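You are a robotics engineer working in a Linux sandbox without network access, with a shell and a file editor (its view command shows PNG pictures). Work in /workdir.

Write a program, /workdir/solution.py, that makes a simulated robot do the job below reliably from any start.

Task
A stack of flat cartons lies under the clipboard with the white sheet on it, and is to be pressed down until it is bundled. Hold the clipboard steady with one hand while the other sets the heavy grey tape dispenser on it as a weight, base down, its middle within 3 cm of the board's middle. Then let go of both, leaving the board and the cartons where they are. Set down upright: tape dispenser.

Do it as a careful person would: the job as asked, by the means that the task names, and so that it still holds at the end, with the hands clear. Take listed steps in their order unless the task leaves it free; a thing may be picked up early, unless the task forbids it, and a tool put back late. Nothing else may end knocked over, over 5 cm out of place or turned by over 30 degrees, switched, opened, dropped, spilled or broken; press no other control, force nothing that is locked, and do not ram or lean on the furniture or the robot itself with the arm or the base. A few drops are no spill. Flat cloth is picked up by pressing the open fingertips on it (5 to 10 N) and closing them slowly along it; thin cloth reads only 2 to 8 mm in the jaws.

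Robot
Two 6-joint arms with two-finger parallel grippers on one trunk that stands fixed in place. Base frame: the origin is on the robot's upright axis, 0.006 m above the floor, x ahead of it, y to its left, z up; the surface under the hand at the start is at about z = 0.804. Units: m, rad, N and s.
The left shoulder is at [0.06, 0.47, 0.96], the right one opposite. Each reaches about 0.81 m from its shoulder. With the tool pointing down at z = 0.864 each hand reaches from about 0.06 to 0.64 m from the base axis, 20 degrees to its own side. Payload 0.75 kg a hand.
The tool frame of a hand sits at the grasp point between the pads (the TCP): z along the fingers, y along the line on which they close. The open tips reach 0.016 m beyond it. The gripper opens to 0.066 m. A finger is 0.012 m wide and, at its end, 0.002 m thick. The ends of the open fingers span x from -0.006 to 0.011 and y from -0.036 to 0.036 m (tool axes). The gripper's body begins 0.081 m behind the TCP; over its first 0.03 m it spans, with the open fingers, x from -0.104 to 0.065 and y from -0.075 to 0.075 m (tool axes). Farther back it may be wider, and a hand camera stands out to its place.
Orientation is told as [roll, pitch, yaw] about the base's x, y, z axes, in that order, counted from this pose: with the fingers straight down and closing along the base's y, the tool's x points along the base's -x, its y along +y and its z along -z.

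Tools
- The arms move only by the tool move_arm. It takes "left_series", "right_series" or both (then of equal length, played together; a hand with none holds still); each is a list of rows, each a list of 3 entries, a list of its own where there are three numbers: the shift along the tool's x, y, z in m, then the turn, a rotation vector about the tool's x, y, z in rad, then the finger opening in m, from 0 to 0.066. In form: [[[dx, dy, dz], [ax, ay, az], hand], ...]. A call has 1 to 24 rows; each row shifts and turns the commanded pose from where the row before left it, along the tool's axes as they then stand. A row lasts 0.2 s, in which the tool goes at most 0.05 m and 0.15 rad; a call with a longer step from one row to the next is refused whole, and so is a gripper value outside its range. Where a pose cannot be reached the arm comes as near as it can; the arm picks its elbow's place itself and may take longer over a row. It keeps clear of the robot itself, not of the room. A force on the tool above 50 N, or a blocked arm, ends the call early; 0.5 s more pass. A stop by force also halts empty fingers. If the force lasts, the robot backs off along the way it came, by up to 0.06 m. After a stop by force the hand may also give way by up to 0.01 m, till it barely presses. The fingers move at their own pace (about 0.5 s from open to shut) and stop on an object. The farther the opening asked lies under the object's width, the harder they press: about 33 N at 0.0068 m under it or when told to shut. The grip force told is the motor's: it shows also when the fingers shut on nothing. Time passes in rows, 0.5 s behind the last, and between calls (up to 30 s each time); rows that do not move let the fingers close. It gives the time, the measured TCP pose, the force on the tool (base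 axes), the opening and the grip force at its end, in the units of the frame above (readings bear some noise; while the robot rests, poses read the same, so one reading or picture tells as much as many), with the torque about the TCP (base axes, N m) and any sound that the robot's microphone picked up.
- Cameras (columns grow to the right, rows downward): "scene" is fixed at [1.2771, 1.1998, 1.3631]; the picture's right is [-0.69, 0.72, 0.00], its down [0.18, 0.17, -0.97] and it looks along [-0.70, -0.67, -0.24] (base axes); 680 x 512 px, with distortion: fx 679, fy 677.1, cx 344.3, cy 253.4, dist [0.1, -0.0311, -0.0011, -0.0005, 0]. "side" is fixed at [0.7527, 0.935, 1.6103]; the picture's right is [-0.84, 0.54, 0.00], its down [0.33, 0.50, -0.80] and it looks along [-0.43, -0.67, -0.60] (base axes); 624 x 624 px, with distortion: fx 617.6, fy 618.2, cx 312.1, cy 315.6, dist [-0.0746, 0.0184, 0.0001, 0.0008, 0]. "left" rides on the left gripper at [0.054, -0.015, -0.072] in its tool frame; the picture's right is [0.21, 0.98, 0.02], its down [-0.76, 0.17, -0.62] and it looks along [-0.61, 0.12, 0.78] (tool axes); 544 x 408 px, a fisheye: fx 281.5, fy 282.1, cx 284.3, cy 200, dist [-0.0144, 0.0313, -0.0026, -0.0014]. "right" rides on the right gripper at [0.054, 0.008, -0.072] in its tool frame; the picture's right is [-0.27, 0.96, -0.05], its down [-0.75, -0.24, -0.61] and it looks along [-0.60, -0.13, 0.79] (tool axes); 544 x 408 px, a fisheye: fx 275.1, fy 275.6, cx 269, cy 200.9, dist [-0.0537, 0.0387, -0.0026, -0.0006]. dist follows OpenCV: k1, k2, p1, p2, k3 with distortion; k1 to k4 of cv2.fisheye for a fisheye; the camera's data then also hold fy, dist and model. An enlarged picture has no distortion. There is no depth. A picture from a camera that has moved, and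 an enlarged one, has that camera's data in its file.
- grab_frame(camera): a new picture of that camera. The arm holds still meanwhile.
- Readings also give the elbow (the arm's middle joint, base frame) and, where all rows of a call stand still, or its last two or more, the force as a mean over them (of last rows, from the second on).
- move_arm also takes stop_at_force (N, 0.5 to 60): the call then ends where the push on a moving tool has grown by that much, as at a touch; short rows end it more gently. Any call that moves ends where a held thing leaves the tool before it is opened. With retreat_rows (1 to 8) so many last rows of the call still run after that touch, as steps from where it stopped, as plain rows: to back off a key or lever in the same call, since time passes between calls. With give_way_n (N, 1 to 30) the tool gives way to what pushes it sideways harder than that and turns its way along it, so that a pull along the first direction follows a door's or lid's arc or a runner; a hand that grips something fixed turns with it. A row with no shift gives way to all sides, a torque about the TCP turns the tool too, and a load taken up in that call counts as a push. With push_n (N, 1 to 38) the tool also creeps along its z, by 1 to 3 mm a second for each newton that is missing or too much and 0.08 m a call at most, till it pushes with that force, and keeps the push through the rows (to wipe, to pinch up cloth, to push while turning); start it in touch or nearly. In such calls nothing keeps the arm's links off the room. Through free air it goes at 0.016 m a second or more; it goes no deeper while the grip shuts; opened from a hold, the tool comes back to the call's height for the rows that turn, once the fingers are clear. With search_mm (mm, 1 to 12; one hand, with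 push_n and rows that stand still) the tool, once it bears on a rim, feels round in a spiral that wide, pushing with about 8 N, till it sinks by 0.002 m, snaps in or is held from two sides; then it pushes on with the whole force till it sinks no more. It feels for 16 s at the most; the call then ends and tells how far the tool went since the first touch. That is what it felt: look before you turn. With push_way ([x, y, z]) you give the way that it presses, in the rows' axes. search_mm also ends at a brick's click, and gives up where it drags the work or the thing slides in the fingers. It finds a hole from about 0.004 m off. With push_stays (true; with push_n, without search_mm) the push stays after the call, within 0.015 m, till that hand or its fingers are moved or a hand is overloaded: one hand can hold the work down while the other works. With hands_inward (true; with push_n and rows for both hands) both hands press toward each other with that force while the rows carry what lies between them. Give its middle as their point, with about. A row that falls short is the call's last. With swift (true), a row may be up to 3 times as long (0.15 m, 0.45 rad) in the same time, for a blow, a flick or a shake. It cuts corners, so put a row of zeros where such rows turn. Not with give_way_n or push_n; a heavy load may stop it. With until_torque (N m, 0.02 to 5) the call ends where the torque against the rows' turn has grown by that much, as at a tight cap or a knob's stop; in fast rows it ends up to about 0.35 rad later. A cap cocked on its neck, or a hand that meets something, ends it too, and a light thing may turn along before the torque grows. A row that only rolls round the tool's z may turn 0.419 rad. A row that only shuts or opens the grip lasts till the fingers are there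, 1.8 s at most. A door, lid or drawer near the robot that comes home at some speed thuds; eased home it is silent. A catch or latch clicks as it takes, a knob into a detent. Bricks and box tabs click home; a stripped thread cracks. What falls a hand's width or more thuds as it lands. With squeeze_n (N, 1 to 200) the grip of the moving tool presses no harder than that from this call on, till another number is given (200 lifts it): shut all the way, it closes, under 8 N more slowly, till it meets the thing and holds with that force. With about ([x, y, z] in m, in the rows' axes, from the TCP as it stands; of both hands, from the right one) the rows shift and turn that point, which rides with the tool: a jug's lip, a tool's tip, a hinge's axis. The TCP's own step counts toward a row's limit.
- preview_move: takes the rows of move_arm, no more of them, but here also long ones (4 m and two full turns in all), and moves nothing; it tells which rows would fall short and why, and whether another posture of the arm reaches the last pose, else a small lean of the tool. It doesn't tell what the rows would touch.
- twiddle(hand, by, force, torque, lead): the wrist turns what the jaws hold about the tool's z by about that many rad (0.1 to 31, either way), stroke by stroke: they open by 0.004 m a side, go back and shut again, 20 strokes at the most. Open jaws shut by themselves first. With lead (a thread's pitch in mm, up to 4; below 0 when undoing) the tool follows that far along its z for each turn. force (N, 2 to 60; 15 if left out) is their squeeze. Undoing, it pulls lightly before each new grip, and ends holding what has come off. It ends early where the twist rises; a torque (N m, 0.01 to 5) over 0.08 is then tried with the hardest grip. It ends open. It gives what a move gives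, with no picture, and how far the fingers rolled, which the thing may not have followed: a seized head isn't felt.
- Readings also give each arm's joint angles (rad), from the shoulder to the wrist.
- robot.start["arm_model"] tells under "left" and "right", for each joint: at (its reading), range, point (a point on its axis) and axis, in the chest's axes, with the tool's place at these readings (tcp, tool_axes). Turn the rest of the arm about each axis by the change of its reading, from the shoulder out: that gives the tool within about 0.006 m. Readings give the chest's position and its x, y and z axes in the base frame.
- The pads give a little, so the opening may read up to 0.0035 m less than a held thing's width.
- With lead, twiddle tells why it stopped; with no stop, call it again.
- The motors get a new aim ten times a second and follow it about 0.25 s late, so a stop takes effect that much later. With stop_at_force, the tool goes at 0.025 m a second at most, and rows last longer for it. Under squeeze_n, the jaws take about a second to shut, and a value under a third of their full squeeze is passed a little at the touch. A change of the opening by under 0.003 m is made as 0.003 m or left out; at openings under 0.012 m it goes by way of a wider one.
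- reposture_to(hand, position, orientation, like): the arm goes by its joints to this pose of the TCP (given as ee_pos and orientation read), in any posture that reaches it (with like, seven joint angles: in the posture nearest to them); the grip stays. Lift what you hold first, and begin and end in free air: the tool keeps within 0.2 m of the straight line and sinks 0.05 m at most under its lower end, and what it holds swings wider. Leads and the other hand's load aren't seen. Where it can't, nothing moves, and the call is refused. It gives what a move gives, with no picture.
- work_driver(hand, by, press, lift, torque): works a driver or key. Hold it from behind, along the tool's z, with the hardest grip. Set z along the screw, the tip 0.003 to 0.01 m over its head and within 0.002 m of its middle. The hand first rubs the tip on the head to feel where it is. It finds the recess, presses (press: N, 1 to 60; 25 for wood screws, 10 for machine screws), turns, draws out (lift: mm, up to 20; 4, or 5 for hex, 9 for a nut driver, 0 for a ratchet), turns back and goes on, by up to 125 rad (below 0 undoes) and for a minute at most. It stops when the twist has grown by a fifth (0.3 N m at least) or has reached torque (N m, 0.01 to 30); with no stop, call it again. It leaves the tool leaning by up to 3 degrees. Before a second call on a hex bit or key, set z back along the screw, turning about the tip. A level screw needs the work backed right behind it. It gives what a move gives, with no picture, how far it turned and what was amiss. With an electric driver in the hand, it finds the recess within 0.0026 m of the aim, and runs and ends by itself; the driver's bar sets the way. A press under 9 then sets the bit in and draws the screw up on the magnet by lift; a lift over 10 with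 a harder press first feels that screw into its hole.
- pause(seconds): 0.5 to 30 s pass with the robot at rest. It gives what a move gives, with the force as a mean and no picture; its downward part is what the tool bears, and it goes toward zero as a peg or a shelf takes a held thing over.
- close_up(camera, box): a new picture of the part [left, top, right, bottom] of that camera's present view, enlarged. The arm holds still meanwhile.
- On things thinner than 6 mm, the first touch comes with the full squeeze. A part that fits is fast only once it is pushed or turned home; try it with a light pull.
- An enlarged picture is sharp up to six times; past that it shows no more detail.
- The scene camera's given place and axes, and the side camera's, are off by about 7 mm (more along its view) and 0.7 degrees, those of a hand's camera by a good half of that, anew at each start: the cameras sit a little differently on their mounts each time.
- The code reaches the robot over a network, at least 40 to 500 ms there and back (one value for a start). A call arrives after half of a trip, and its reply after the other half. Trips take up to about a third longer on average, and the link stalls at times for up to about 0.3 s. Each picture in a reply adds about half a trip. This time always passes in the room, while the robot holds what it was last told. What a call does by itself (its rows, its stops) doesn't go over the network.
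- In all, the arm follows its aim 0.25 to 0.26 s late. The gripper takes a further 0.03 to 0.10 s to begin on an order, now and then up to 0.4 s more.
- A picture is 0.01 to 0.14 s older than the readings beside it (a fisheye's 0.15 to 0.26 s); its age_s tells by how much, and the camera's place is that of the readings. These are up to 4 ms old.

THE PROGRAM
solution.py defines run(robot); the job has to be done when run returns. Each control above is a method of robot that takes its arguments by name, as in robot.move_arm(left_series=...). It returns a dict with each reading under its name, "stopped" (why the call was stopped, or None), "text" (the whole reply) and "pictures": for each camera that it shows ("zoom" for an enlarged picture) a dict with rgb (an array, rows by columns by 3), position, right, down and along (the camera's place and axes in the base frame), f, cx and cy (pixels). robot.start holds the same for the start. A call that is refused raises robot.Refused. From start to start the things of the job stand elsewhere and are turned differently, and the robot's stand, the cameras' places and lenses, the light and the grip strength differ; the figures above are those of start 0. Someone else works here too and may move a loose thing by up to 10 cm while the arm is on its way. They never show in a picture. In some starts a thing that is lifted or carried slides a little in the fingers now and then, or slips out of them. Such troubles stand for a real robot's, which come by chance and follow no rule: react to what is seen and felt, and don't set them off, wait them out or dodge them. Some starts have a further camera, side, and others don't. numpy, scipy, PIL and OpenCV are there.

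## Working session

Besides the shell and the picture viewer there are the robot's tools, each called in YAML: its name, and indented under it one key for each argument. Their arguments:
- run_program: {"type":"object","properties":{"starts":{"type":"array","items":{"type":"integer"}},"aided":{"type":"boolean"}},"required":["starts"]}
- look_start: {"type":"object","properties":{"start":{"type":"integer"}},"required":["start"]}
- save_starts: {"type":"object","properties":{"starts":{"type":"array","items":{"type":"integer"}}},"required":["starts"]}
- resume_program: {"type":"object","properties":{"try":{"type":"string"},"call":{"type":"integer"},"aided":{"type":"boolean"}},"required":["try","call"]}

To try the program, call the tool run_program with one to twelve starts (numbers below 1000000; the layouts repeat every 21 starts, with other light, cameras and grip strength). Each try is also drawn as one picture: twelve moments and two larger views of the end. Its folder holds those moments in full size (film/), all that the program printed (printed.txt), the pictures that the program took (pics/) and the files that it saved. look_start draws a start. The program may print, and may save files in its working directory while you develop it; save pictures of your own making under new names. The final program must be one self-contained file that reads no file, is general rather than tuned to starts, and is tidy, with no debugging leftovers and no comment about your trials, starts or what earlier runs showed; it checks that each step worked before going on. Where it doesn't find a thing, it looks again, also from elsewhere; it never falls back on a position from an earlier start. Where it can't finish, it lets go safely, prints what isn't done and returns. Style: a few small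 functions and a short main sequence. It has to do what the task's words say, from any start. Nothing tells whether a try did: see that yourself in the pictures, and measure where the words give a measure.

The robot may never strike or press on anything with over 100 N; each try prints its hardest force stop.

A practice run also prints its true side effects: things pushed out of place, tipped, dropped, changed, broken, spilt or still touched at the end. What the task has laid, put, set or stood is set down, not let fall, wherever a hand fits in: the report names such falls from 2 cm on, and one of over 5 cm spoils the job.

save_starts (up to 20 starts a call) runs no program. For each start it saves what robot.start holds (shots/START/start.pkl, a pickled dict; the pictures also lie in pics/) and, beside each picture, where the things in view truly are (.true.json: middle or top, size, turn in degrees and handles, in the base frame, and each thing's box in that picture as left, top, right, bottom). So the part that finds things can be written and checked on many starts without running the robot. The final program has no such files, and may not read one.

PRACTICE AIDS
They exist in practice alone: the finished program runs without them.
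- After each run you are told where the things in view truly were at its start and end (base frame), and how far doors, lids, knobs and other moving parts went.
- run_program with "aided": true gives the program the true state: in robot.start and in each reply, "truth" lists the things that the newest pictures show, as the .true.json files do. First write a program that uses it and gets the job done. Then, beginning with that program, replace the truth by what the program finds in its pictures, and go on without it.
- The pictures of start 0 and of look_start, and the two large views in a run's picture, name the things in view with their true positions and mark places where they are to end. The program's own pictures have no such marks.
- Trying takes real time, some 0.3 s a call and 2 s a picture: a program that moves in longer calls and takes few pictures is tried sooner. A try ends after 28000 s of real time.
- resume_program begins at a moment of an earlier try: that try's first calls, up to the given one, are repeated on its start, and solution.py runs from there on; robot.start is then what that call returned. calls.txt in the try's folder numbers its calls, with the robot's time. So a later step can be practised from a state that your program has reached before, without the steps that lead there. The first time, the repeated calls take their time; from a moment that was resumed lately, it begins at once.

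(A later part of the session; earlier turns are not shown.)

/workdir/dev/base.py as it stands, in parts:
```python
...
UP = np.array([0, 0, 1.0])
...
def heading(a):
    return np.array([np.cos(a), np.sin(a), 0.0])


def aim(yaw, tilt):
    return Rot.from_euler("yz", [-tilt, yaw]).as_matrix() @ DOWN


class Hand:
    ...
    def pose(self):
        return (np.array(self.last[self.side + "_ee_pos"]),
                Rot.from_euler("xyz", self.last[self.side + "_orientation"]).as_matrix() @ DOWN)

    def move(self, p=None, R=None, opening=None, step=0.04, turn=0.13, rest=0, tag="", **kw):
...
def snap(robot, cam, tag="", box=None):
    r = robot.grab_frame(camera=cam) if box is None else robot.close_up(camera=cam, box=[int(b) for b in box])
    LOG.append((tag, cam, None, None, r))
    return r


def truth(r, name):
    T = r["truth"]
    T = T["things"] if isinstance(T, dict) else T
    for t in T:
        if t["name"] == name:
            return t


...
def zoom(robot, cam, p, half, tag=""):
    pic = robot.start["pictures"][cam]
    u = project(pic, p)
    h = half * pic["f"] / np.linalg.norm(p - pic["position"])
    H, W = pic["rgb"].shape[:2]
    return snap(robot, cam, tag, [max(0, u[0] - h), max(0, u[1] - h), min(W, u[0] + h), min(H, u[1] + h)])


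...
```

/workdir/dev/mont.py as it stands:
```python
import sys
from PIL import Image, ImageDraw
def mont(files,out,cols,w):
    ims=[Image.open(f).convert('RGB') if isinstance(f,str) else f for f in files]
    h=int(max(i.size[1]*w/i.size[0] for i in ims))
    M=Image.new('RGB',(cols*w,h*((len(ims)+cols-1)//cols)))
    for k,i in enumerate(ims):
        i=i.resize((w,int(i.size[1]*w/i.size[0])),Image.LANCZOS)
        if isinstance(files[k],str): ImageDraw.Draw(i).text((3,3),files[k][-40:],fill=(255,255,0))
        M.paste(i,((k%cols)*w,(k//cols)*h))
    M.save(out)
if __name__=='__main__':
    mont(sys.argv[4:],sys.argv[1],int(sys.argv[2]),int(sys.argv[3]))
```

```bash
cd /workdir; ls runs/003_start22 runs/003_start22/pics; head -c 3500 runs/003_start22/printed.txt; python3 - <<'E'
import glob,sys
sys.path.insert(0,'dev')
from mont import mont
from PIL import Image
import numpy as np
ims=[Image.fromarray((255*(np.array(Image.open(f))/255.)**0.6).astype('uint8')) for f in sorted(glob.glob('runs/003_start22/pics/*.png')) if '000_' not in f]
mont(ims,'dev/a.png',4,500)
E
```

```text
runs/003_start22:
calls.txt
film
film.png
log.pkl
pics
printed.txt
solution.py

runs/003_start22/pics:
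000_left.json
000_left.png
000_right.json
000_right.png
000_scene.json
000_scene.png
000_side.json
000_side.png
001_zoom.json
001_zoom.png
002_zoom.json
002_zoom.png
003_zoom.json
003_zoom.png
004_zoom.json
004_zoom.png
005_zoom.json
005_zoom.png
009_right.json
009_right.png
012_right.json
012_right.png
016_left.json
016_left.png
018_left.json
018_left.png
020_left.json
020_left.png
{'stopped': None, 'text': '4.48 times; it has an f, cx and cy of its own', '4.48 times; it has an f, cx and cy of its own': ''} {'position': array([1.0281, 0.3855, 1.7936]), 'right': array([-0.4926,  0.8703,  0.    ]), 'down': array([ 0.6815,  0.3858, -0.6219]), 'along': array([-0.5412, -0.3063, -0.7831]), 'f': 3594.5, 'cx': 135.4, 'cy': -382.0, 'age_s': 0.057}
still right t 2.4 err [0.2 0.2 0. ] [-0.  -0.1  0. ] F [5.8, 3.8, 4.1] w 0.066 0.2 q [0.73 0.21 0.   1.47 0.   1.47 0.73] None []
time: 2.4
left_ee_pos: [0.337, 0.1109, 1.0378]
left_orientation: [0.012, 0.009, 0.0]
left_force: [3.9, -5.3, 4.1]
left_mean force: [3.57, -4.99, 4.02]
left_wrist_torque: [0.27, 0.2, 0.0]
left_width: 0.066
left_gripper_force: 0.1
left_joint angles: [0.915, 0.342, 0.0, 1.178, 0.0, 1.637, 0.913]
left_elbow: [0.156, 0.3462, 1.223]
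right_ee_pos: [0.3708, -0.1931, 1.0082]
right_orientation: [-0.009, 0.008, 0.0]
right_force: [5.8, 3.8, 4.1]
right_mean force: [5.79, 3.88, 3.82]
right_wrist_torque: [-0.17, 0.39, 0.0]
right_width: 0.066
right_gripper_force: 0.2
right_joint angles: [0.728, 0.209, 0.0, 1.473, 0.0, 1.473, 0.726]
right_elbow: [0.1499, -0.3899, 1.241]
right joints allow a turn about the tool's z of: [2.269, -3.665]
chest position: [-0.0001, 0.0001, 0.96]
chest axes: [[1.0, 0.0, 0.0], [0.0, 1.0, 0.0], [0.0, 0.0, 1.0]]
still right t 3.6 err [0.2 0.2 0. ] [-0.  -0.1  0. ] F [5.4, 3.6, 3.8] w 0.066 0.0 q [0.73 0.21 0.   1.47 0.   1.47 0.73] None []
over right t 4.9 err [1.  0.8 8.2] [ 0.5 -0.4  0.1] F [3.6, 5.1, 5.8] w 0.066 0.0 q [0.7  0.21 0.   1.75 0.   1.18 0.7 ] None []
near right t 6.5 err [2.9 0.1 3.6] [ 0.5  0.2 -0.8] F [6.0, 5.8, 2.3] w 0.066 0.0 q [ 0.86  0.2   0.    2.11 -0.69  0.6   1.4 ] None []
up right t 8.1 err [-0.5 -0.4 -2.4] [ 0.  -0.7  0.1] F [-10.9, -9.0, -3.5] w 0.066 0.1 q [ 0.7   0.19  0.    1.74 -0.01  1.2   0.7 ] None []
over left t 11.7 err [-2.8 -0.6  0.6] [-0.4  0.   0.2] F [-26.5, 10.7, -5.8] w 0.066 0.1 q [ 0.39  0.73  0.    0.85  0.01  1.56 -1.55] None []
tilt left t 13.9 err [-0.5 -2.1  1.4] [-0.2 -0.1  0.1] F [-15.3, 1.4, 1.9] w 0.066 0.1 q [ 0.15  0.94  0.    0.97  0.78  1.48 -1.96] None []
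low left t 15.2 err [-1.4 -2.6  2.5] [-0.6  0.4 -0. ] F [-16.2, 2.7, 5.0] w 0.066 0.0 q [ 0.15  1.02  0.    0.97  0.8   1.43 -2.02] None []
lat left t 16.2 err [-2.8 -2.   1.1] [-0.6  0.4 -0. ] F [-24.3, 3.8, 5.3] w 0.066 0.0 q [ 0.15  1.02  0.    0.97  0.8   1.43 -2.02] None []
lat left t 17.0 err [-1.6 -1.7  0.3] [-0.6  0.1  0. ] F [-26.3, 4.2, 4.3] w 0.066 0.0 q [ 0.15  1.03  0.    0.95  0.8   1.44 -2.02] None []
lat left t 17.9 err [-1.7 -1.2  0.7] [-0.7  0.1  0.3] F [-26.5, 2.9, 3.8] w 0.066 0.1 q [ 0.15  1.04  0.    0.93  0.8   1.44 -2.01] None []
lat left t 18.7 err [-0.8 -1.2  0.7] [-0.7  0.1  0.4] F [-26.7, 4.2, 3.9] w 0.066 0.0 q [ 0.15  1.05  0.    0.91  0.8   1.44 -2.  ] None []
lat left t 19.5 err [ 0.2 -1.8 -0.2] [-0.7  0.3  0.1] F [11.9, -1.2, 1.4] w 0.066 0.2 q [ 0.15  1.05  0.    0.91  0.8   1.45 -2.  ] None []
lat left t 20.4 err [ 1.1 -1.8 -1.8] [-1.2  0.7  0.6] F [26.6, -3.9, 1.9] w 0.0655 0.1 q [ 0.15  1.05  0.    0.92  0.81  1.44 -2.  ] None []
lat left t 21.2 err [ 1.6 -2.  -1.8] [-1.2  0.6  0.9] F [28.3, -3.3, 1.1] w 0.0653 0.1 q [ 0.15  1.04  0.    0.94  0.81  1.44 -2.01] None []
lat left t 22.0 err [-1.2 -1.4 -7.3] [-0.8  1.1  0.3] F [19.5, -1.5, -2.9] w 0.066 0.1 q [ 0.15  1.04  0.    0.96  0.8   1.43 -2.02] None []
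lat left t 22.8 err [ -2.5  -1.7 -11.8] [-0.6  1.6  0.3] F [23.6, -3.9, -6.7] w 0.066 0.1 q 
```

View /workdir/dev/a.png

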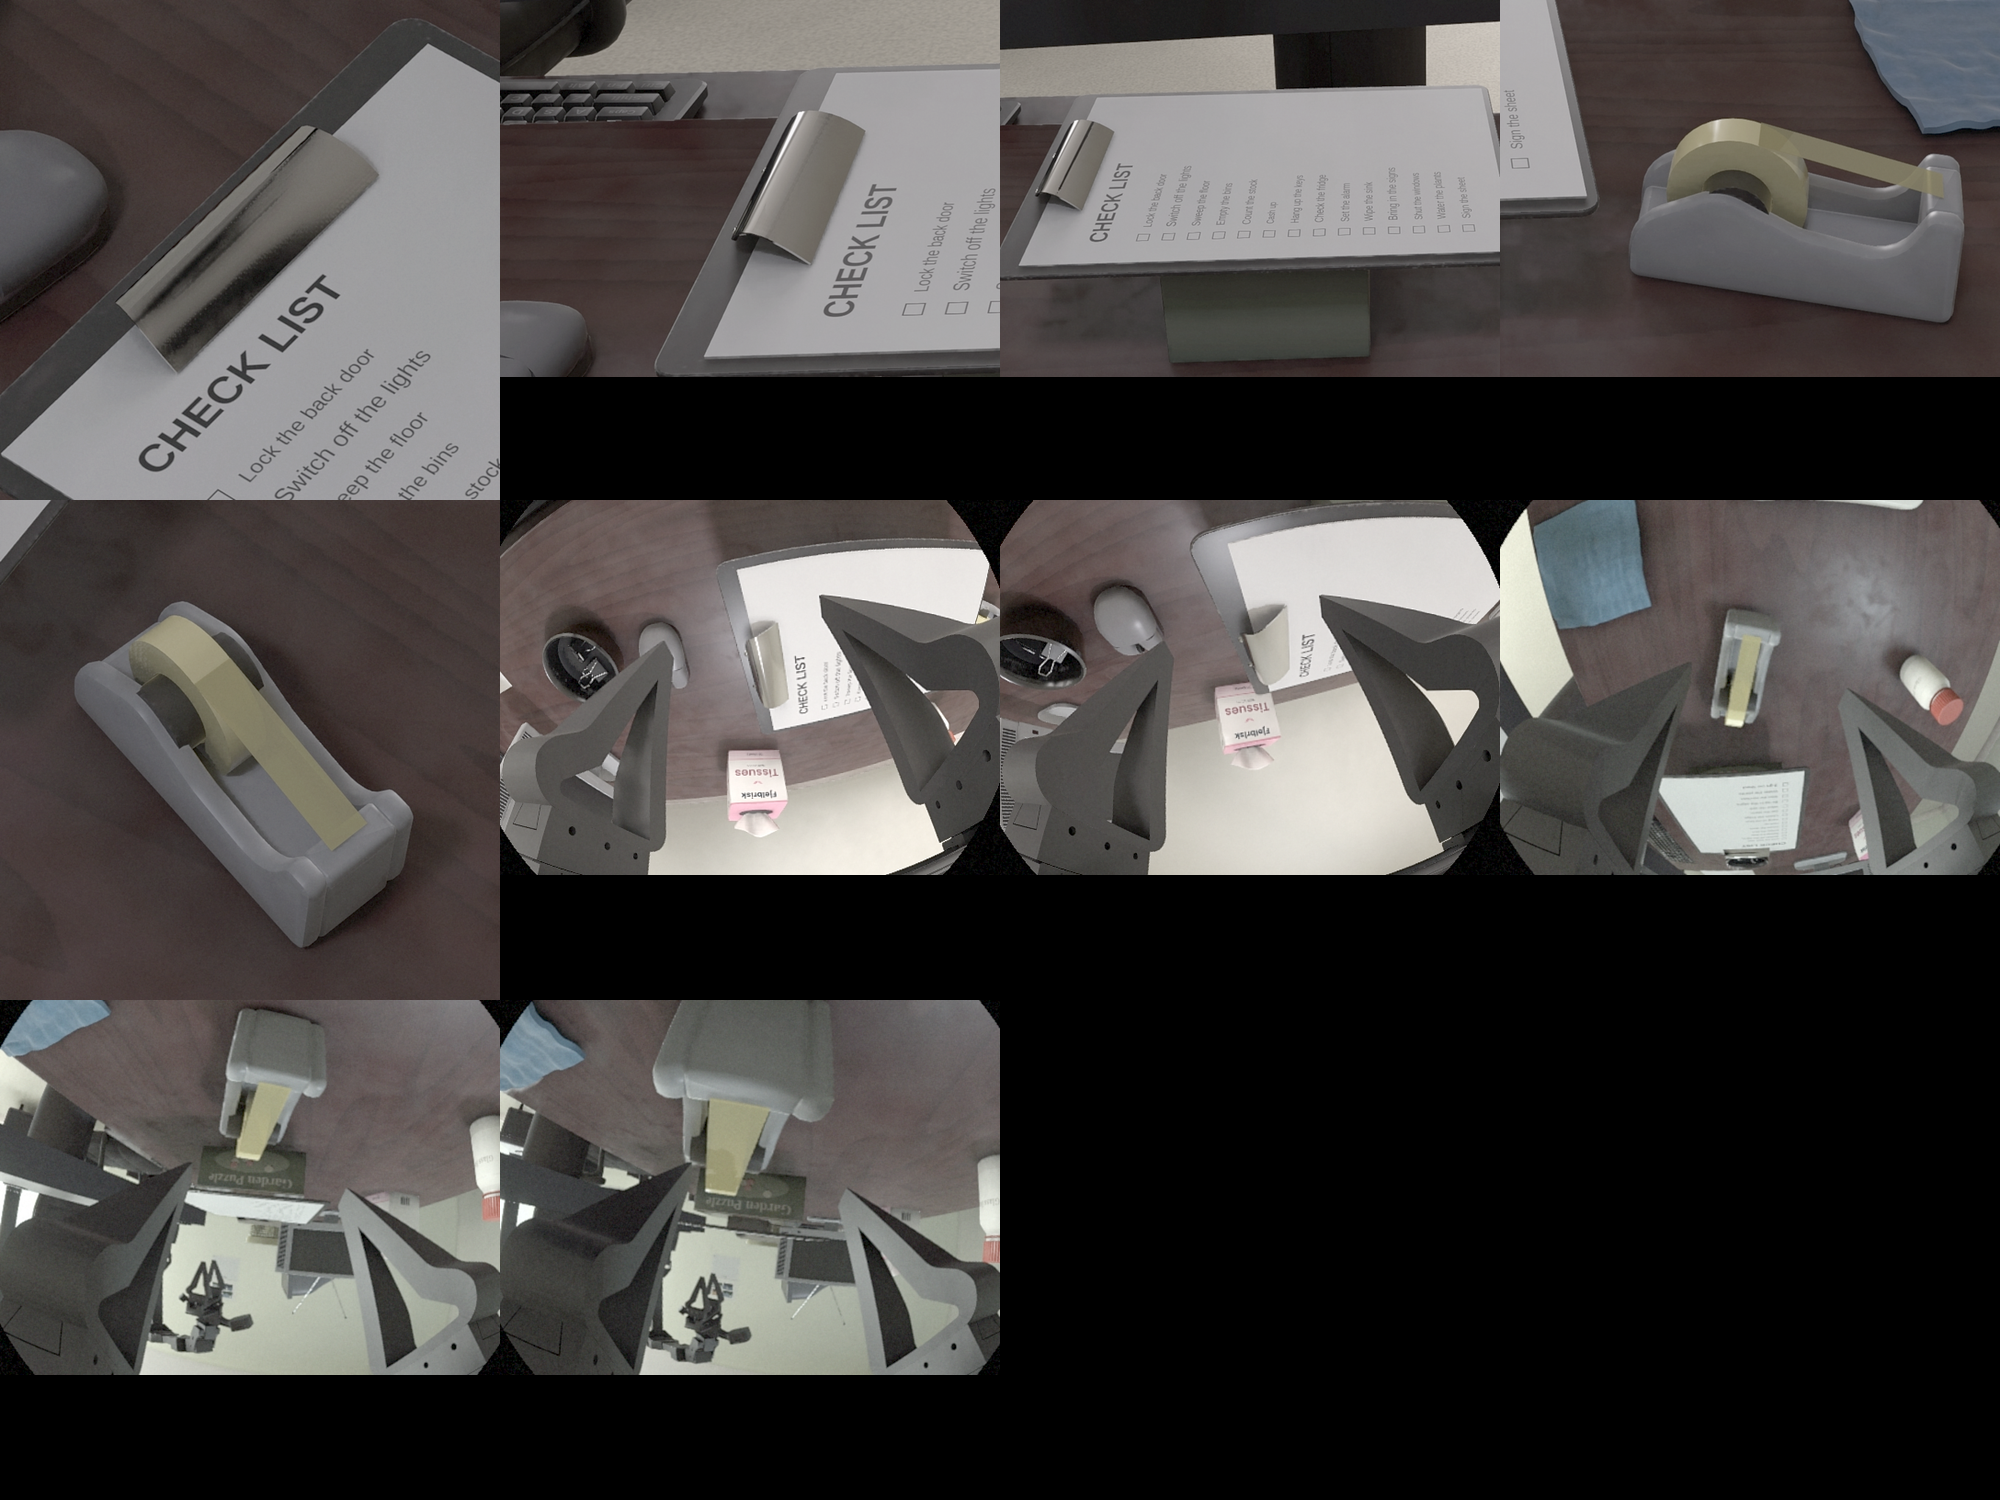

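View /workdir/runs/003_start22/film.png

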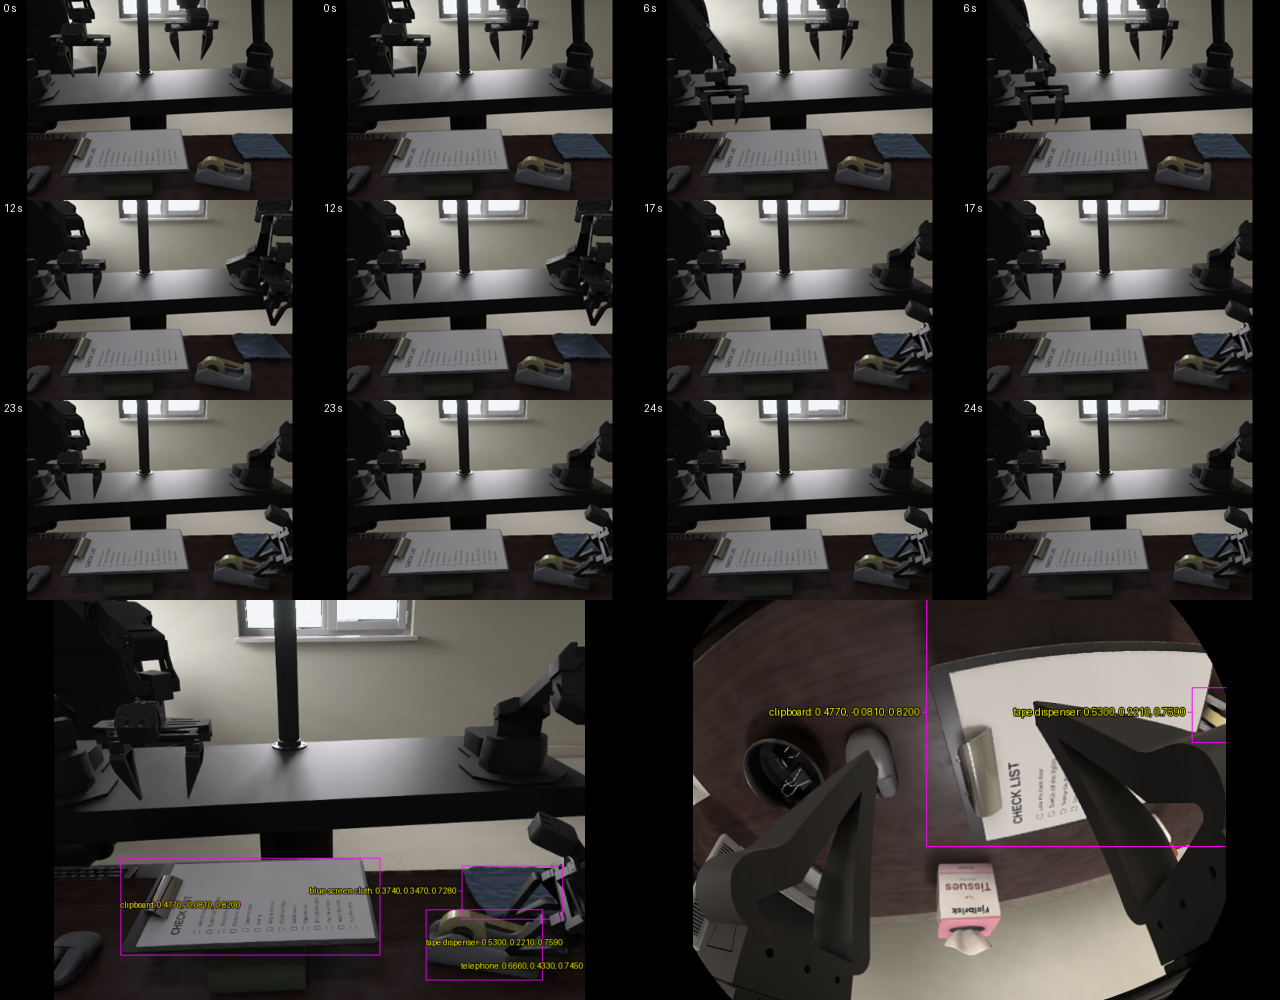

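```bash
cd /workdir; cat > dev/e2.py <<'E'
def main(robot):
    L, R = Hand(robot, "left"), Hand(robot, "right")
    D, C = truth(robot.start, "tape dispenser"), truth(robot.start, "clipboard")
    d, c = np.array(D["centre"]), np.array(C["centre"])
    dy, cy = np.radians(D["yaw"]), np.radians(C["yaw"] + 90)
    L.move(d + [0, 0, 0.18] - heading(dy) * 0.06, aim(dy, 0), tag="over")
    snap(robot, "left")
    L.move(d + [0, 0, 0.07] - heading(dy) * 0.04, aim(dy, 0.8), tag="tilt")
    r=snap(robot, "left")
    snap(robot, "left", "stack", [160,120,400,300])
    side = heading(dy + np.pi / 2)
    for k in [0, 0, 1, 1, 1, -1, -1, -1, -1, -1, -1, 0, 0]:
        L.move(L.p + side * 0.002 * k, tag="lat%d" % k)
    snap(robot, "left")
    for k in [1, 1, 1, 1, 0, -1, -1, -1]:
        L.move(L.p + UP * 0.003 * k, tag="z%d" % k)
    for k in [1, -1, 1, -1]:
        L.move(L.p + UP * 0.03 * k, tag="Z%d" % k)
        snap(robot, "left")
    for k in [1, -1, -1, 1]:
        L.move(L.p + side * 0.03 * k, tag="LAT%d" % k)
        snap(robot, "left")
    print(robot.preview_move(left_series=[[[0,0,-0.1],[0,0,0],0.066],[[-0.5,0,0.3],[0,0,0],0.066]]))
E
cat dev/base.py dev/e2.py > solution.py
```

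```text
(no output)
```

run_program:
  starts: [7]
  aided: true

```text
start 7: the program ran to its end; ended at 29 s after 44 calls; force stops 0; side effects: none; picture: runs/004_start7/film.png
truly, at the start (base frame, m): tape dispenser middle [0.456, 0.188, 0.746], turned -94.0 degrees; clipboard middle [0.508, -0.08, 0.806], turned 176.0 degrees; blue screen cloth middle [0.398, 0.345, 0.714], its own corners [[0.478, 0.416, 0.715], [0.331, 0.425, 0.714], [0.323, 0.279, 0.714], [0.468, 0.271, 0.714]], 100% lying open; puzzle box middle [0.508, -0.08, 0.745], turned 176.0 degrees
truly, at the end (base frame, m): tape dispenser middle [0.456, 0.188, 0.746], turned -94.0 degrees; clipboard middle [0.508, -0.08, 0.806], turned 176.0 degrees; blue screen cloth middle [0.398, 0.345, 0.714], its own corners [[0.478, 0.416, 0.715], [0.331, 0.425, 0.714], [0.323, 0.279, 0.714], [0.468, 0.271, 0.714]], 100% lying open; coiled handset cord middle [0.507, 0.471, 0.724]; top desk drawer middle [0.492, 0.076, 0.584], slid to 0.0 (shut 0.0, open 0.364); playing card pack middle [0.508, -0.08, 0.788], turned 176.0 degrees; puzzle box middle [0.508, -0.08, 0.745], turned 176.0 degrees; telephone middle [0.688, 0.436, 0.731], turned -94.0 degrees; telephone handset middle [0.691, 0.48, 0.765], turned -94.0 degrees; middle desk drawer middle [0.491, 0.076, 0.435], slid to 0.0 (shut 0.0, open 0.364)
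truly, parts that move: top desk drawer slides from 0 (shut) to 364 (open) mm: 0 at the start, 0 to 0 on the way, 0 at the end; telephone flash key slides from 0 (shut) to 2 (open) mm: -0 at the start, -0 to -0 on the way, -0 at the end; telephone hash key slides from 0 (shut) to 2 (open) mm: -0 at the start, -0 to -0 on the way, -0 at the end; telephone redial key slides from 0 (shut) to 2 (open) mm: -0 at the start, -0 to -0 on the way, -0 at the end; telephone number zero key slides from 0 (shut) to 2 (open) mm: -0 at the start, -0 to -0 on the way, -0 at the end; telephone number nine key slides from 0 (shut) to 2 (open) mm: -0 at the start, -0 to -0 on the way, -0 at the end; telephone star key slides from 0 (shut) to 2 (open) mm: -0 at the start, -0 to -0 on the way, -0 at the end; telephone number eight key slides from 0 (shut) to 2 (open) mm: -0 at the start, -0 to -0 on the way, -0 at the end
2 err [-0.2 -0.4 -9.9] [-0.3  1.5 -0.1] F [15.8, -2.7, -8.3] w 0.0659 0.0 q [ 0.24  0.61  0.    1.82  1.08  0.94 -2.17] None []
LAT-1 left t 28.1 err [-1.3 -1.4 -8.3] [-0.3  1.3 -0.1] F [15.0, -3.0, -8.8] w 0.0659 0.0 q [ 0.26  0.54  0.    1.95  1.14  0.9  -2.24] None []
LAT1 left t 29.0 err [-3.  -2.6  4.5] [-0.6  0.  -0. ] F [-14.1, 2.7, 4.3] w 0.0659 0.1 q [ 0.24  0.56  0.    1.84  1.09  0.93 -2.17] None []
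{'stopped': None, 'text': 'left hand would fall short: row 2 (row 2: the arm is stretched; short by 0.158 m and 0.0 rad; no clear posture reaches the last pose from here)', 'left hand would fall short': 'row 2 (row 2: the arm is stretched; short by 0.158 m and 0.0 rad; no clear posture reaches the last pose from here)', 'truth': [{'name': 'tape dispenser', 'centre': [0.456, 0.188, 0.746], 'size': [0.144, 0.056, 0.069], 'yaw': -94.0, 'tilt': 0, 'foot_top_z': [0.711, 0.78]}, {'name': 'clipboard', 'centre': [0.508, -0.08, 0.806], 'size': [0.218, 0.306, 0.017], 'yaw': 176.0, 'tilt': 0, 'foot_top_z': [0.797, 0.814]}, {'name': 'blue screen cloth', 'centre': [0.398, 0.345, 0.714], 'corners': [[0.323, 0.279, 0.714], [0.468, 0.271, 0.714], [0.478, 0.416, 0.715], [0.331, 0.425, 0.714]], 'top_z': 0.718, 'own_corners': [[0.478, 0.416, 0.715], [0.331, 0.425, 0.714], [0.323, 0.279, 0.714], [0.468, 0.271, 0.714]], 'lies_open': 1.0}, {'name': 'coiled handset cord', 'centre': [0.507, 0.471, 0.724], 'corners': [[0.583, 0.429, 0.722], [0.594, 0.486, 0.768], [0.453, 0.501, 0.721], [0.443, 0.455, 0.717]], 'top_z': 0.768}, {'name': 'top desk drawer', 'centre': [0.492, 0.076, 0.584], 'handles': [[0.279, 0.09, 0.615]], 'moves': 'slides', 'axis': [-1.0, 0.07, 0.0], 'now': 0.0, 'shut_open': [0.0, 0.364]}, {'name': 'playing card pack', 'centre': [0.508, -0.08, 0.788], 'size': [0.062, 0.086, 0.019], 'yaw': 176.0, 'tilt': 0, 'foot_top_z': [0.778, 0.797]}, {'name': 'puzzle box', 'centre': [0.508, -0.08, 0.745], 'size': [0.163, 0.124, 0.067], 'yaw': 176.0, 'tilt': 0, 'foot_top_z': [0.711, 0.778]}, {'name': 'telephone', 'centre': [0.688, 0.436, 0.731], 'size': [0.159, 0.21, 0.041], 'yaw': -94.0, 'tilt': 0, 'foot_top_z': [0.711, 0.752]}, {'name': 'telephone handset', 'centre': [0.691, 0.48, 0.765], 'size':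 [0.051, 0.196, 0.042], 'yaw': -94.0, 'tilt': 0, 'foot_top_z': [0.744, 0.786]}, {'name': 'middle desk drawer', 'centre': [0.491, 0.076, 0.435], 'handles': [[0.279, 0.09, 0.472]], 'moves': 'slides', 'axis': [-1.0, 0.07, 0.0], 'now': 0.0, 'shut_open': [0.0, 0.364]}], 'pictures': {}}
```

```bash
cd /workdir; cut -c1-125 runs/004_start7/printed.txt | head -32; cat > dev/pm.py <<'E'
import glob,sys
sys.path.insert(0,'dev')
from mont import mont
from PIL import Image
import numpy as np
cols,w=int(sys.argv[1]),int(sys.argv[2])
ims=[Image.fromarray((255*(np.array(Image.open(f).convert('RGB'))/255.)**0.6).astype('uint8')) for f in sys.argv[3:]]
mont(ims,'dev/a.png',cols,w)
E
python3 dev/pm.py 3 544 $(ls runs/004_start7/pics/*.png | grep -v 000_ | head -3)
```

```text
over left t 3.3 err [-5.6  0.5  2.1] [-0.4  0.3  0.4] F [-16.0, 8.1, -1.7] w 0.0659 0.1 q [ 0.51  0.38  0.    1.49  0.01  1.2
tilt left t 5.4 err [ 3.  -5.3  6.3] [-0.2 -1.1 -0.4] F [3.8, -2.1, 3.8] w 0.0659 0.0 q [ 0.25  0.58  0.    1.79  1.07  0.93 
lat0 left t 6.4 err [ 3.1 -5.4  5.8] [-0.4 -0.9 -0.1] F [3.6, -2.0, 5.2] w 0.0659 0.2 q [ 0.25  0.59  0.    1.79  1.08  0.93 
lat0 left t 7.2 err [ 3.1 -5.4  5.8] [-0.4 -0.9 -0.1] F [5.0, -2.6, 3.9] w 0.0659 0.1 q [ 0.25  0.59  0.    1.79  1.08  0.93 
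lat1 left t 7.9 err [ 0.4 -4.7  3.6] [-0.4 -0.5 -0. ] F [-9.4, 0.3, 3.2] w 0.0659 0.1 q [ 0.25  0.59  0.    1.79  1.08  0.94 
lat1 left t 8.7 err [-2.3 -3.8  2.8] [-0.3 -0.3 -0.1] F [-13.5, 1.6, 4.2] w 0.0659 0.1 q [ 0.24  0.59  0.    1.79  1.08  0.94
lat1 left t 9.5 err [-2.1 -3.3  3.3] [-0.3 -0.1 -0.1] F [-14.2, 2.5, 4.7] w 0.0659 0.1 q [ 0.24  0.6   0.    1.78  1.07  0.94
lat-1 left t 10.2 err [ 0.4 -3.2  3.1] [-0.4 -0.2 -0.1] F [4.4, -0.7, 1.4] w 0.0659 0.0 q [ 0.24  0.6   0.    1.78  1.07  0.9
lat-1 left t 11.0 err [ 1.6 -3.6  3. ] [-0.4 -0.2 -0.2] F [7.6, -1.2, 2.5] w 0.0659 0.0 q [ 0.24  0.6   0.    1.78  1.07  0.9
lat-1 left t 11.8 err [ 1.6 -2.8  1.1] [-0.3 -0.1 -0.1] F [8.5, -2.1, 0.7] w 0.0659 0.0 q [ 0.24  0.6   0.    1.79  1.08  0.9
lat-1 left t 12.6 err [ 1.4 -2.6 -0.7] [-0.3  0.2 -0.1] F [9.8, -1.2, -0.3] w 0.0659 0.0 q [ 0.24  0.6   0.    1.8   1.08  0.
lat-1 left t 13.4 err [ 1.5 -2.5 -2.2] [-0.2  0.5  0. ] F [12.1, -1.4, -2.3] w 0.0659 0.0 q [ 0.24  0.6   0.    1.81  1.08  0
lat-1 left t 14.2 err [ 0.5 -1.8 -4.3] [-0.2  0.7 -0. ] F [12.1, -2.8, -5.0] w 0.0659 0.0 q [ 0.24  0.6   0.    1.82  1.09  0
lat0 left t 14.9 err [ 0.4 -1.8 -4.5] [-0.2  0.7  0.1] F [12.9, -2.1, -4.3] w 0.0659 0.2 q [ 0.24  0.6   0.    1.82  1.09  0.
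lat0 left t 15.7 err [ 0.3 -1.8 -4.5] [-0.2  0.7  0.1] F [13.4, -2.6, -3.9] w 0.0659 0.2 q [ 0.24  0.6   0.    1.82  1.09  0.
z1 left t 16.6 err [ 0.3 -1.7 -7.6] [-0.2  0.9  0.1] F [13.8, -3.6, -6.7] w 0.0659 0.0 q [ 0.24  0.6   0.    1.82  1.09  0.93
z1 left t 17.4 err [  0.1  -1.3 -10.1] [0.  1.  0.2] F [15.3, -3.9, -10.5] w 0.0659 0.2 q [ 0.24  0.6   0.    1.82  1.08  0.9
z1 left t 18.1 err [-0.2 -1.4 -9.1] [-0.   0.9  0.2] F [14.1, -3.4, -9.7] w 0.0659 0.2 q [ 0.24  0.58  0.    1.82  1.08  0.94
z1 left t 18.9 err [ -0.8  -1.3 -10.1] [0.  1.2 0.2] F [10.2, -2.7, -9.0] w 0.0659 0.0 q [ 0.24  0.58  0.    1.82  1.07  0.94
z0 left t 19.7 err [ -0.8  -1.3 -10. ] [0.  1.3 0.1] F [9.1, -2.8, -9.6] w 0.0659 0.1 q [ 0.24  0.58  0.    1.82  1.07  0.94 
z-1 left t 20.5 err [-0.6 -1.6 -6.8] [-0.1  1.  -0. ] F [10.7, -2.9, -5.8] w 0.0659 0.1 q [ 0.24  0.58  0.    1.82  1.07  0.9
z-1 left t 21.3 err [-0.2 -2.4 -3.1] [-0.4  0.6 -0.1] F [11.3, -1.7, -3.5] w 0.0659 0.0 q [ 0.24  0.58  0.    1.82  1.08  0.9
z-1 left t 22.1 err [ 0.1 -2.7 -0.1] [-0.7  0.3 -0.3] F [9.3, -1.8, -0.5] w 0.0659 0.1 q [ 0.24  0.58  0.    1.82  1.09  0.94
Z1 left t 22.8 err [ -1.8   0.4 -13.4] [-0.3  1.5 -0. ] F [6.4, -3.4, -8.6] w 0.0659 0.0 q [ 0.24  0.54  0.    1.82  1.04  0.
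Z-1 left t 23.7 err [ 2.5 -0.8  6.2] [-0.7 -0.4 -0. ] F [1.4, 1.2, 5.5] w 0.0659 0.1 q [ 0.24  0.56  0.    1.82  1.08  0.94 -
Z1 left t 24.6 err [ -1.5  -0.1 -13. ] [-0.2  1.5  0.3] F [6.3, -2.0, -7.7] w 0.0659 0.0 q [ 0.24  0.54  0.    1.82  1.05  0.
Z-1 left t 25.5 err [ 1.7 -2.1  7.4] [-0.7 -0.3  0. ] F [-1.0, 1.0, 4.1] w 0.0659 0.1 q [ 0.24  0.56  0.    1.82  1.08  0.94 
LAT1 left t 26.4 err [-3.8 -2.9  3.4] [-0.6  0.   0. ] F [-16.2, 2.3, 4.5] w 0.0659 0.2 q [ 0.23  0.63  0.    1.71  1.04  0.9
LAT-1 left t 27.2 err [-0.2 -0.4 -9.9] [-0.3  1.5 -0.1] F [15.8, -2.7, -8.3] w 0.0659 0.0 q [ 0.24  0.61  0.    1.82  1.08  0
LAT-1 left t 28.1 err [-1.3 -1.4 -8.3] [-0.3  1.3 -0.1] F [15.0, -3.0, -8.8] w 0.0659 0.0 q [ 0.26  0.54  0.    1.95  1.14  0
LAT1 left t 29.0 err [-3.  -2.6  4.5] [-0.6  0.  -0. ] F [-14.1, 2.7, 4.3] w 0.0659 0.1 q [ 0.24  0.56  0.    1.84  1.09  0.9
{'stopped': None, 'text': 'left hand would fall short: row 2 (row 2: the arm is stretched; short by 0.158 m and 0.0 rad; no c
```

View /workdir/dev/a.png

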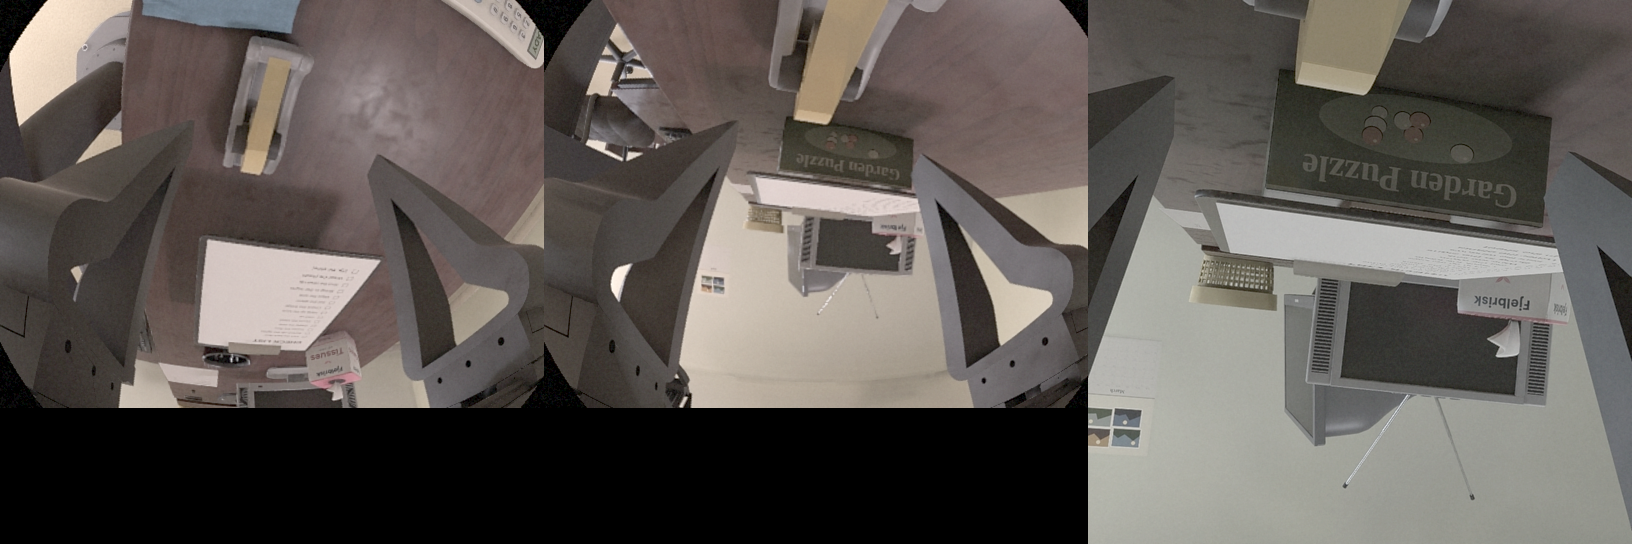

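```bash
cd /workdir; cat > dev/kin.py <<'E'
import pickle,json,glob,sys,numpy as np
sys.path.insert(0,'/workdir/dev')
from base import *
def load(s):
    d=pickle.load(open(f'/workdir/shots/{s}/start.pkl','rb'));T={}
    for f in glob.glob(f'/workdir/shots/{s}/pics/*.true.json'):
        for t in json.load(open(f))['things']: T[t['name']]=t
    return d,T
def fk(m,q):
    R=np.eye(3);t=np.zeros(3);P=[];A=[]
    for a,p,q0,qi in zip(m['axis'],m['point'],m['at'],q):
        a=np.array(a);p=np.array(p);P.append(R@p+t);A.append(R@a)
        S=Rot.from_rotvec(a*(qi-q0)).as_matrix();t=R@(p-S@p)+t;R=R@S
    x=R@np.array(m['tcp'])+t;P=np.array(P);A=np.array(A)
    return x+[0,0,.96],R@np.array(m['tool_axes']).T,np.vstack([np.cross(A,x-P).T,A.T]),P+[0,0,.96]
def follow(m,q,p,R,n=30):
    q=np.array(q,float);p0,R0,_,_=fk(m,q);rv=Rot.from_matrix(R@R0.T).as_rotvec();Q=[]
    for k in range(1,n+1):
        pk=p0+(p-p0)*k/n;Rk=Rot.from_rotvec(rv*k/n).as_matrix()@R0
        for it in range(4):
            x,S,J,_=fk(m,q);e=np.r_[pk-x,Rot.from_matrix(Rk@S.T).as_rotvec()]
            q+=J.T@np.linalg.solve(J@J.T+1e-5*np.eye(6),e)
        Q.append(q.copy())
    return np.array(Q)
def ray(pic,uv):
    uv=np.array(uv,float).reshape(-1,1,2);K=np.array([[pic['f'],0,pic['cx']],[0,pic.get('fy',pic['f']),pic['cy']],[0,0,1]])
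    k=np.array(pic.get('dist',np.zeros(5)))
    u=(cv2.fisheye.undistortPoints(uv,K,k) if pic.get('model')=='fisheye' else cv2.undistortPoints(uv,K,k))[:,0]
    return np.c_[u,np.ones(len(u))]@np.array([pic['right'],pic['down'],pic['along']])
def onz(pic,uv,z):
    r=ray(pic,uv);return pic['position']+r*((z-pic['position'][2])/r[:,2])[:,None]
E
python3 - <<'E'
import sys;sys.path.insert(0,'dev')
from kin import *
np.set_printoptions(precision=2,suppress=True,linewidth=200)
d,T=load(0);print('platform',onz(d['pictures']['scene'],[[508,370],[598,320],[160,265]],0.833))
for s in [0,3,6,7,9,20]:
    d,T=load(s);C=T['clipboard'];a=np.radians(C['yaw']+180);m=d['arm_model']['right']
    corner=np.array(C['centre'])-heading(a)*C['size'][0]/2-heading(a+np.pi/2)*C['size'][1]/2;corner[2]=C['foot_top_z'][0]+.002
    for roll in (1,-1):
        h=a+np.radians(65);R=aim(h,np.radians(85))@Rot.from_euler('z',roll*np.pi/2).as_matrix()
        Q1=follow(m,d['right_joint angles'],corner-heading(h)*.02+UP*.15,R)
        Q2=follow(m,Q1[-1],corner-heading(h)*.04,R)
        Q=np.vstack([Q1,Q2]);P=fk(m,Q[-1])[3]
        print(s,roll,'end',Q[-1],'min',Q.min(0)[3:],'max',Q.max(0)[3:],'wrist',P[5],'elbow',P[3])
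E
```

```text
platform [[ 0.19  0.6   0.83]
 [-0.19  0.6   0.83]
 [ 0.23 -0.55  0.83]]
0 1 end [ 0.08  0.39  0.    2.55  2.1   1.38 -1.4 ] min [ 1.25  0.01  0.72 -1.4 ] max [2.55 2.1  1.66 1.04] wrist [ 0.29 -0.45  0.92] elbow [ 0.23 -0.46  1.21]
0 -1 end [ 0.08  0.39  0.    2.55 -4.19  1.38  1.74] min [ 1.22 -4.34  0.2   0.48] max [ 2.55 -0.06  1.69  2.47] wrist [ 0.29 -0.45  0.92] elbow [ 0.23 -0.46  1.21]
3 1 end [ 0.22  0.94  0.    2.55  2.26  1.71 -1.84] min [ 1.38  0.02  0.52 -1.84] max [2.71 2.32 1.71 0.91] wrist [ 0.23 -0.43  0.81] elbow [ 0.33 -0.41  1.09]
3 -1 end [ 0.22  0.94  0.    2.55 -4.02  1.71  1.3 ] min [ 1.36 -4.02  0.56  0.72] max [ 2.75 -0.06  1.71  1.92] wrist [ 0.23 -0.43  0.81] elbow [ 0.33 -0.41  1.09]
6 1 end [ 0.45  0.87  0.    2.15  2.4   1.39 -1.48] min [ 1.18  0.02  0.54 -1.48] max [2.23 2.4  1.51 0.93] wrist [ 0.33 -0.34  0.81] elbow [ 0.3  -0.35  1.11]
6 -1 end [ 0.45  0.87  0.    2.15 -3.89  1.39  1.66] min [ 1.16 -3.95  0.46  0.65] max [ 2.32 -0.06  1.53  2.01] wrist [ 0.33 -0.34  0.81] elbow [ 0.3  -0.35  1.11]
7 1 end [ 0.17  0.85  0.    2.45  2.25  1.59 -1.7 ] min [ 1.19  0.01  0.54 -1.7 ] max [2.57 2.27 1.68 1.05] wrist [ 0.27 -0.43  0.82] elbow [ 0.32 -0.43  1.11]
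7 -1 end [ 0.17  0.85  0.    2.45 -4.03  1.59  1.44] min [ 1.16 -4.04  0.5   0.67] max [ 2.65 -0.06  1.72  1.99] wrist [ 0.27 -0.43  0.82] elbow [ 0.32 -0.43  1.11]
9 1 end [ 0.16  0.88  0.    2.57  2.28  1.69 -1.81] min [ 1.52  0.03  0.59 -1.81] max [2.7  2.33 1.69 0.73] wrist [ 0.24 -0.44  0.82] elbow [ 0.33 -0.43  1.1 ]
9 -1 end [ 0.16  0.88  0.    2.57 -4.    1.69  1.34] min [ 1.51 -4.    0.48  0.58] max [ 2.73 -0.05  1.69  1.95] wrist [ 0.24 -0.44  0.82] elbow [ 0.33 -0.43  1.1 ]
20 1 end [-0.3   0.51  0.    2.3   1.66  1.45 -1.24] min [ 1.51  0.03  1.1  -1.24] max [2.31 1.66 1.57 0.67] wrist [ 0.34 -0.56  0.91] elbow [ 0.25 -0.53  1.19]
20 -1 end [-0.3   0.51  0.    2.3   1.66  1.45 -4.38] min [ 1.51 -0.51  0.13 -4.38] max [2.48 1.87 1.57 0.63] wrist [ 0.34 -0.56  0.91] elbow [ 0.25 -0.53  1.19]
```

```bash
cd /workdir; cat >> dev/base.py <<'E'

def settle(H, p, R, n=3, tag="", **kw):
    H.move(p, R, tag=tag, **kw)
    for k in range(n):
        q, S = H.pose()
        if np.linalg.norm(q - p) < 0.0012:
            break
        H.move(H.p + p - q, R @ S.T @ H.R, tag="   fix")


def shift(H, v, n=3, tag="", **kw):
    p, R = H.pose()
    p = p + v
    for k in range(n + 1):
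        q, S = H.pose()
        if np.linalg.norm(q - p) < 0.0012:
            break
        H.move(H.p + p - q, R @ S.T @ H.R, tag=tag if k == 0 else "   fix", **kw)


def tell(r):
    for n in ("tape dispenser", "clipboard"):
        t = truth(r, n)
        if t:
            print("      TRUE", n, t["centre"], t["yaw"], t["tilt"], t["foot_top_z"])

E
cat > dev/e3.py <<'E'
def main(robot):
    L, R = Hand(robot, "left"), Hand(robot, "right")
    C = truth(robot.start, "clipboard")
    c = np.array(C["centre"]); c[2] = C["foot_top_z"][0] + 0.002
    a = np.radians(C["yaw"] + 180)
    spot = c - heading(a) * (C["size"][0] / 2 - 0.015) - heading(a + np.pi / 2) * (C["size"][1] / 2 - 0.015)
    h = np.arccos(min(0.7, (spot[0] - 0.27) / 0.2))
    RR = aim(h, np.radians(87)) @ Rot.from_euler("z", np.pi / 2).as_matrix()
    R.move(spot - heading(h) * 0.04 + UP * 0.15, RR, tag="turn")
    snap(robot, "right", "high")
    settle(R, spot - heading(h) * 0.06 + UP * 0.04, RR, tag="down")
    snap(robot, "right", "mid")
    shift(R, -UP * 0.04, tag="level")
    snap(robot, "right", "level")
    shift(R, heading(h) * 0.06, tag="in", step=0.015)
    snap(robot, "right", "in")
    R.move(opening=0, squeeze_n=8, rest=3, tag="pinch")
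    tell(snap(robot, "right", "pinched"))
    r = snap(robot, "scene", "pinched"); tell(r)
    for k in range(2):
        D = truth(r, "tape dispenser")
        d, dy = np.array(D["centre"]), np.radians(D["yaw"])
        d[2] = D["foot_top_z"][0]
        L.move(d + [0, 0, 0.2 - 0.07 * k] - heading(dy) * 0.06, aim(dy, 0.2 * k), tag="over")
        r = snap(robot, "left", "over"); tell(r)
    g = d - heading(dy) * 0.03 + UP * 0.025
    tilt = np.radians(45)
    settle(L, g + UP * 0.08, aim(dy, tilt), tag="tilt")
    snap(robot, "left", "tilt")
    shift(L, -UP * 0.04, tag="hover")
    snap(robot, "left", "hover")
    shift(L, -UP * 0.04, tag="down", step=0.008)
    tell(snap(robot, "left", "down"))
    zoom(robot, "side", d, 0.12, "down")
    L.move(opening=0, rest=2, tag="grip")
    tell(snap(robot, "left", "grip"))
    shift(L, UP * 0.125, tag="lift", step=0.02)
    tell(snap(robot, "left", "lift"))
    zoom(robot, "side", d + UP * 0.14, 0.12, "lift")
    hy = np.arctan2(c[1] - 0.47, c[0] - 0.06)
    settle(L, c - heading(hy) * 0.03 + UP * 0.065, aim(hy, tilt), tag="carry", step=0.02, turn=0.06)
    tell(snap(robot, "left", "carried"))
    tell(snap(robot, "right", "carried"))
    tell(snap(robot, "scene", "carried"))
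    for k in range(7):
        L.move(L.p - UP * 0.012, step=0.004, rest=2, tag="lower")
        tell(snap(robot, "right", "lower"))
    L.move(opening=0.066, rest=2, tag="open")
    tell(snap(robot, "left", "opened"))
    L.move(L.p + UP * 0.12, step=0.01, tag="up")
    R.move(opening=0.066, rest=2, tag="release")
    R.move(R.p - heading(h) * 0.07, step=0.015, tag="out")
    R.move(R.p + UP * 0.15, tag="up")
    tell(snap(robot, "scene", "end"))
E
cat dev/base.py dev/e3.py > solution.py
```

```text
(no output)
```

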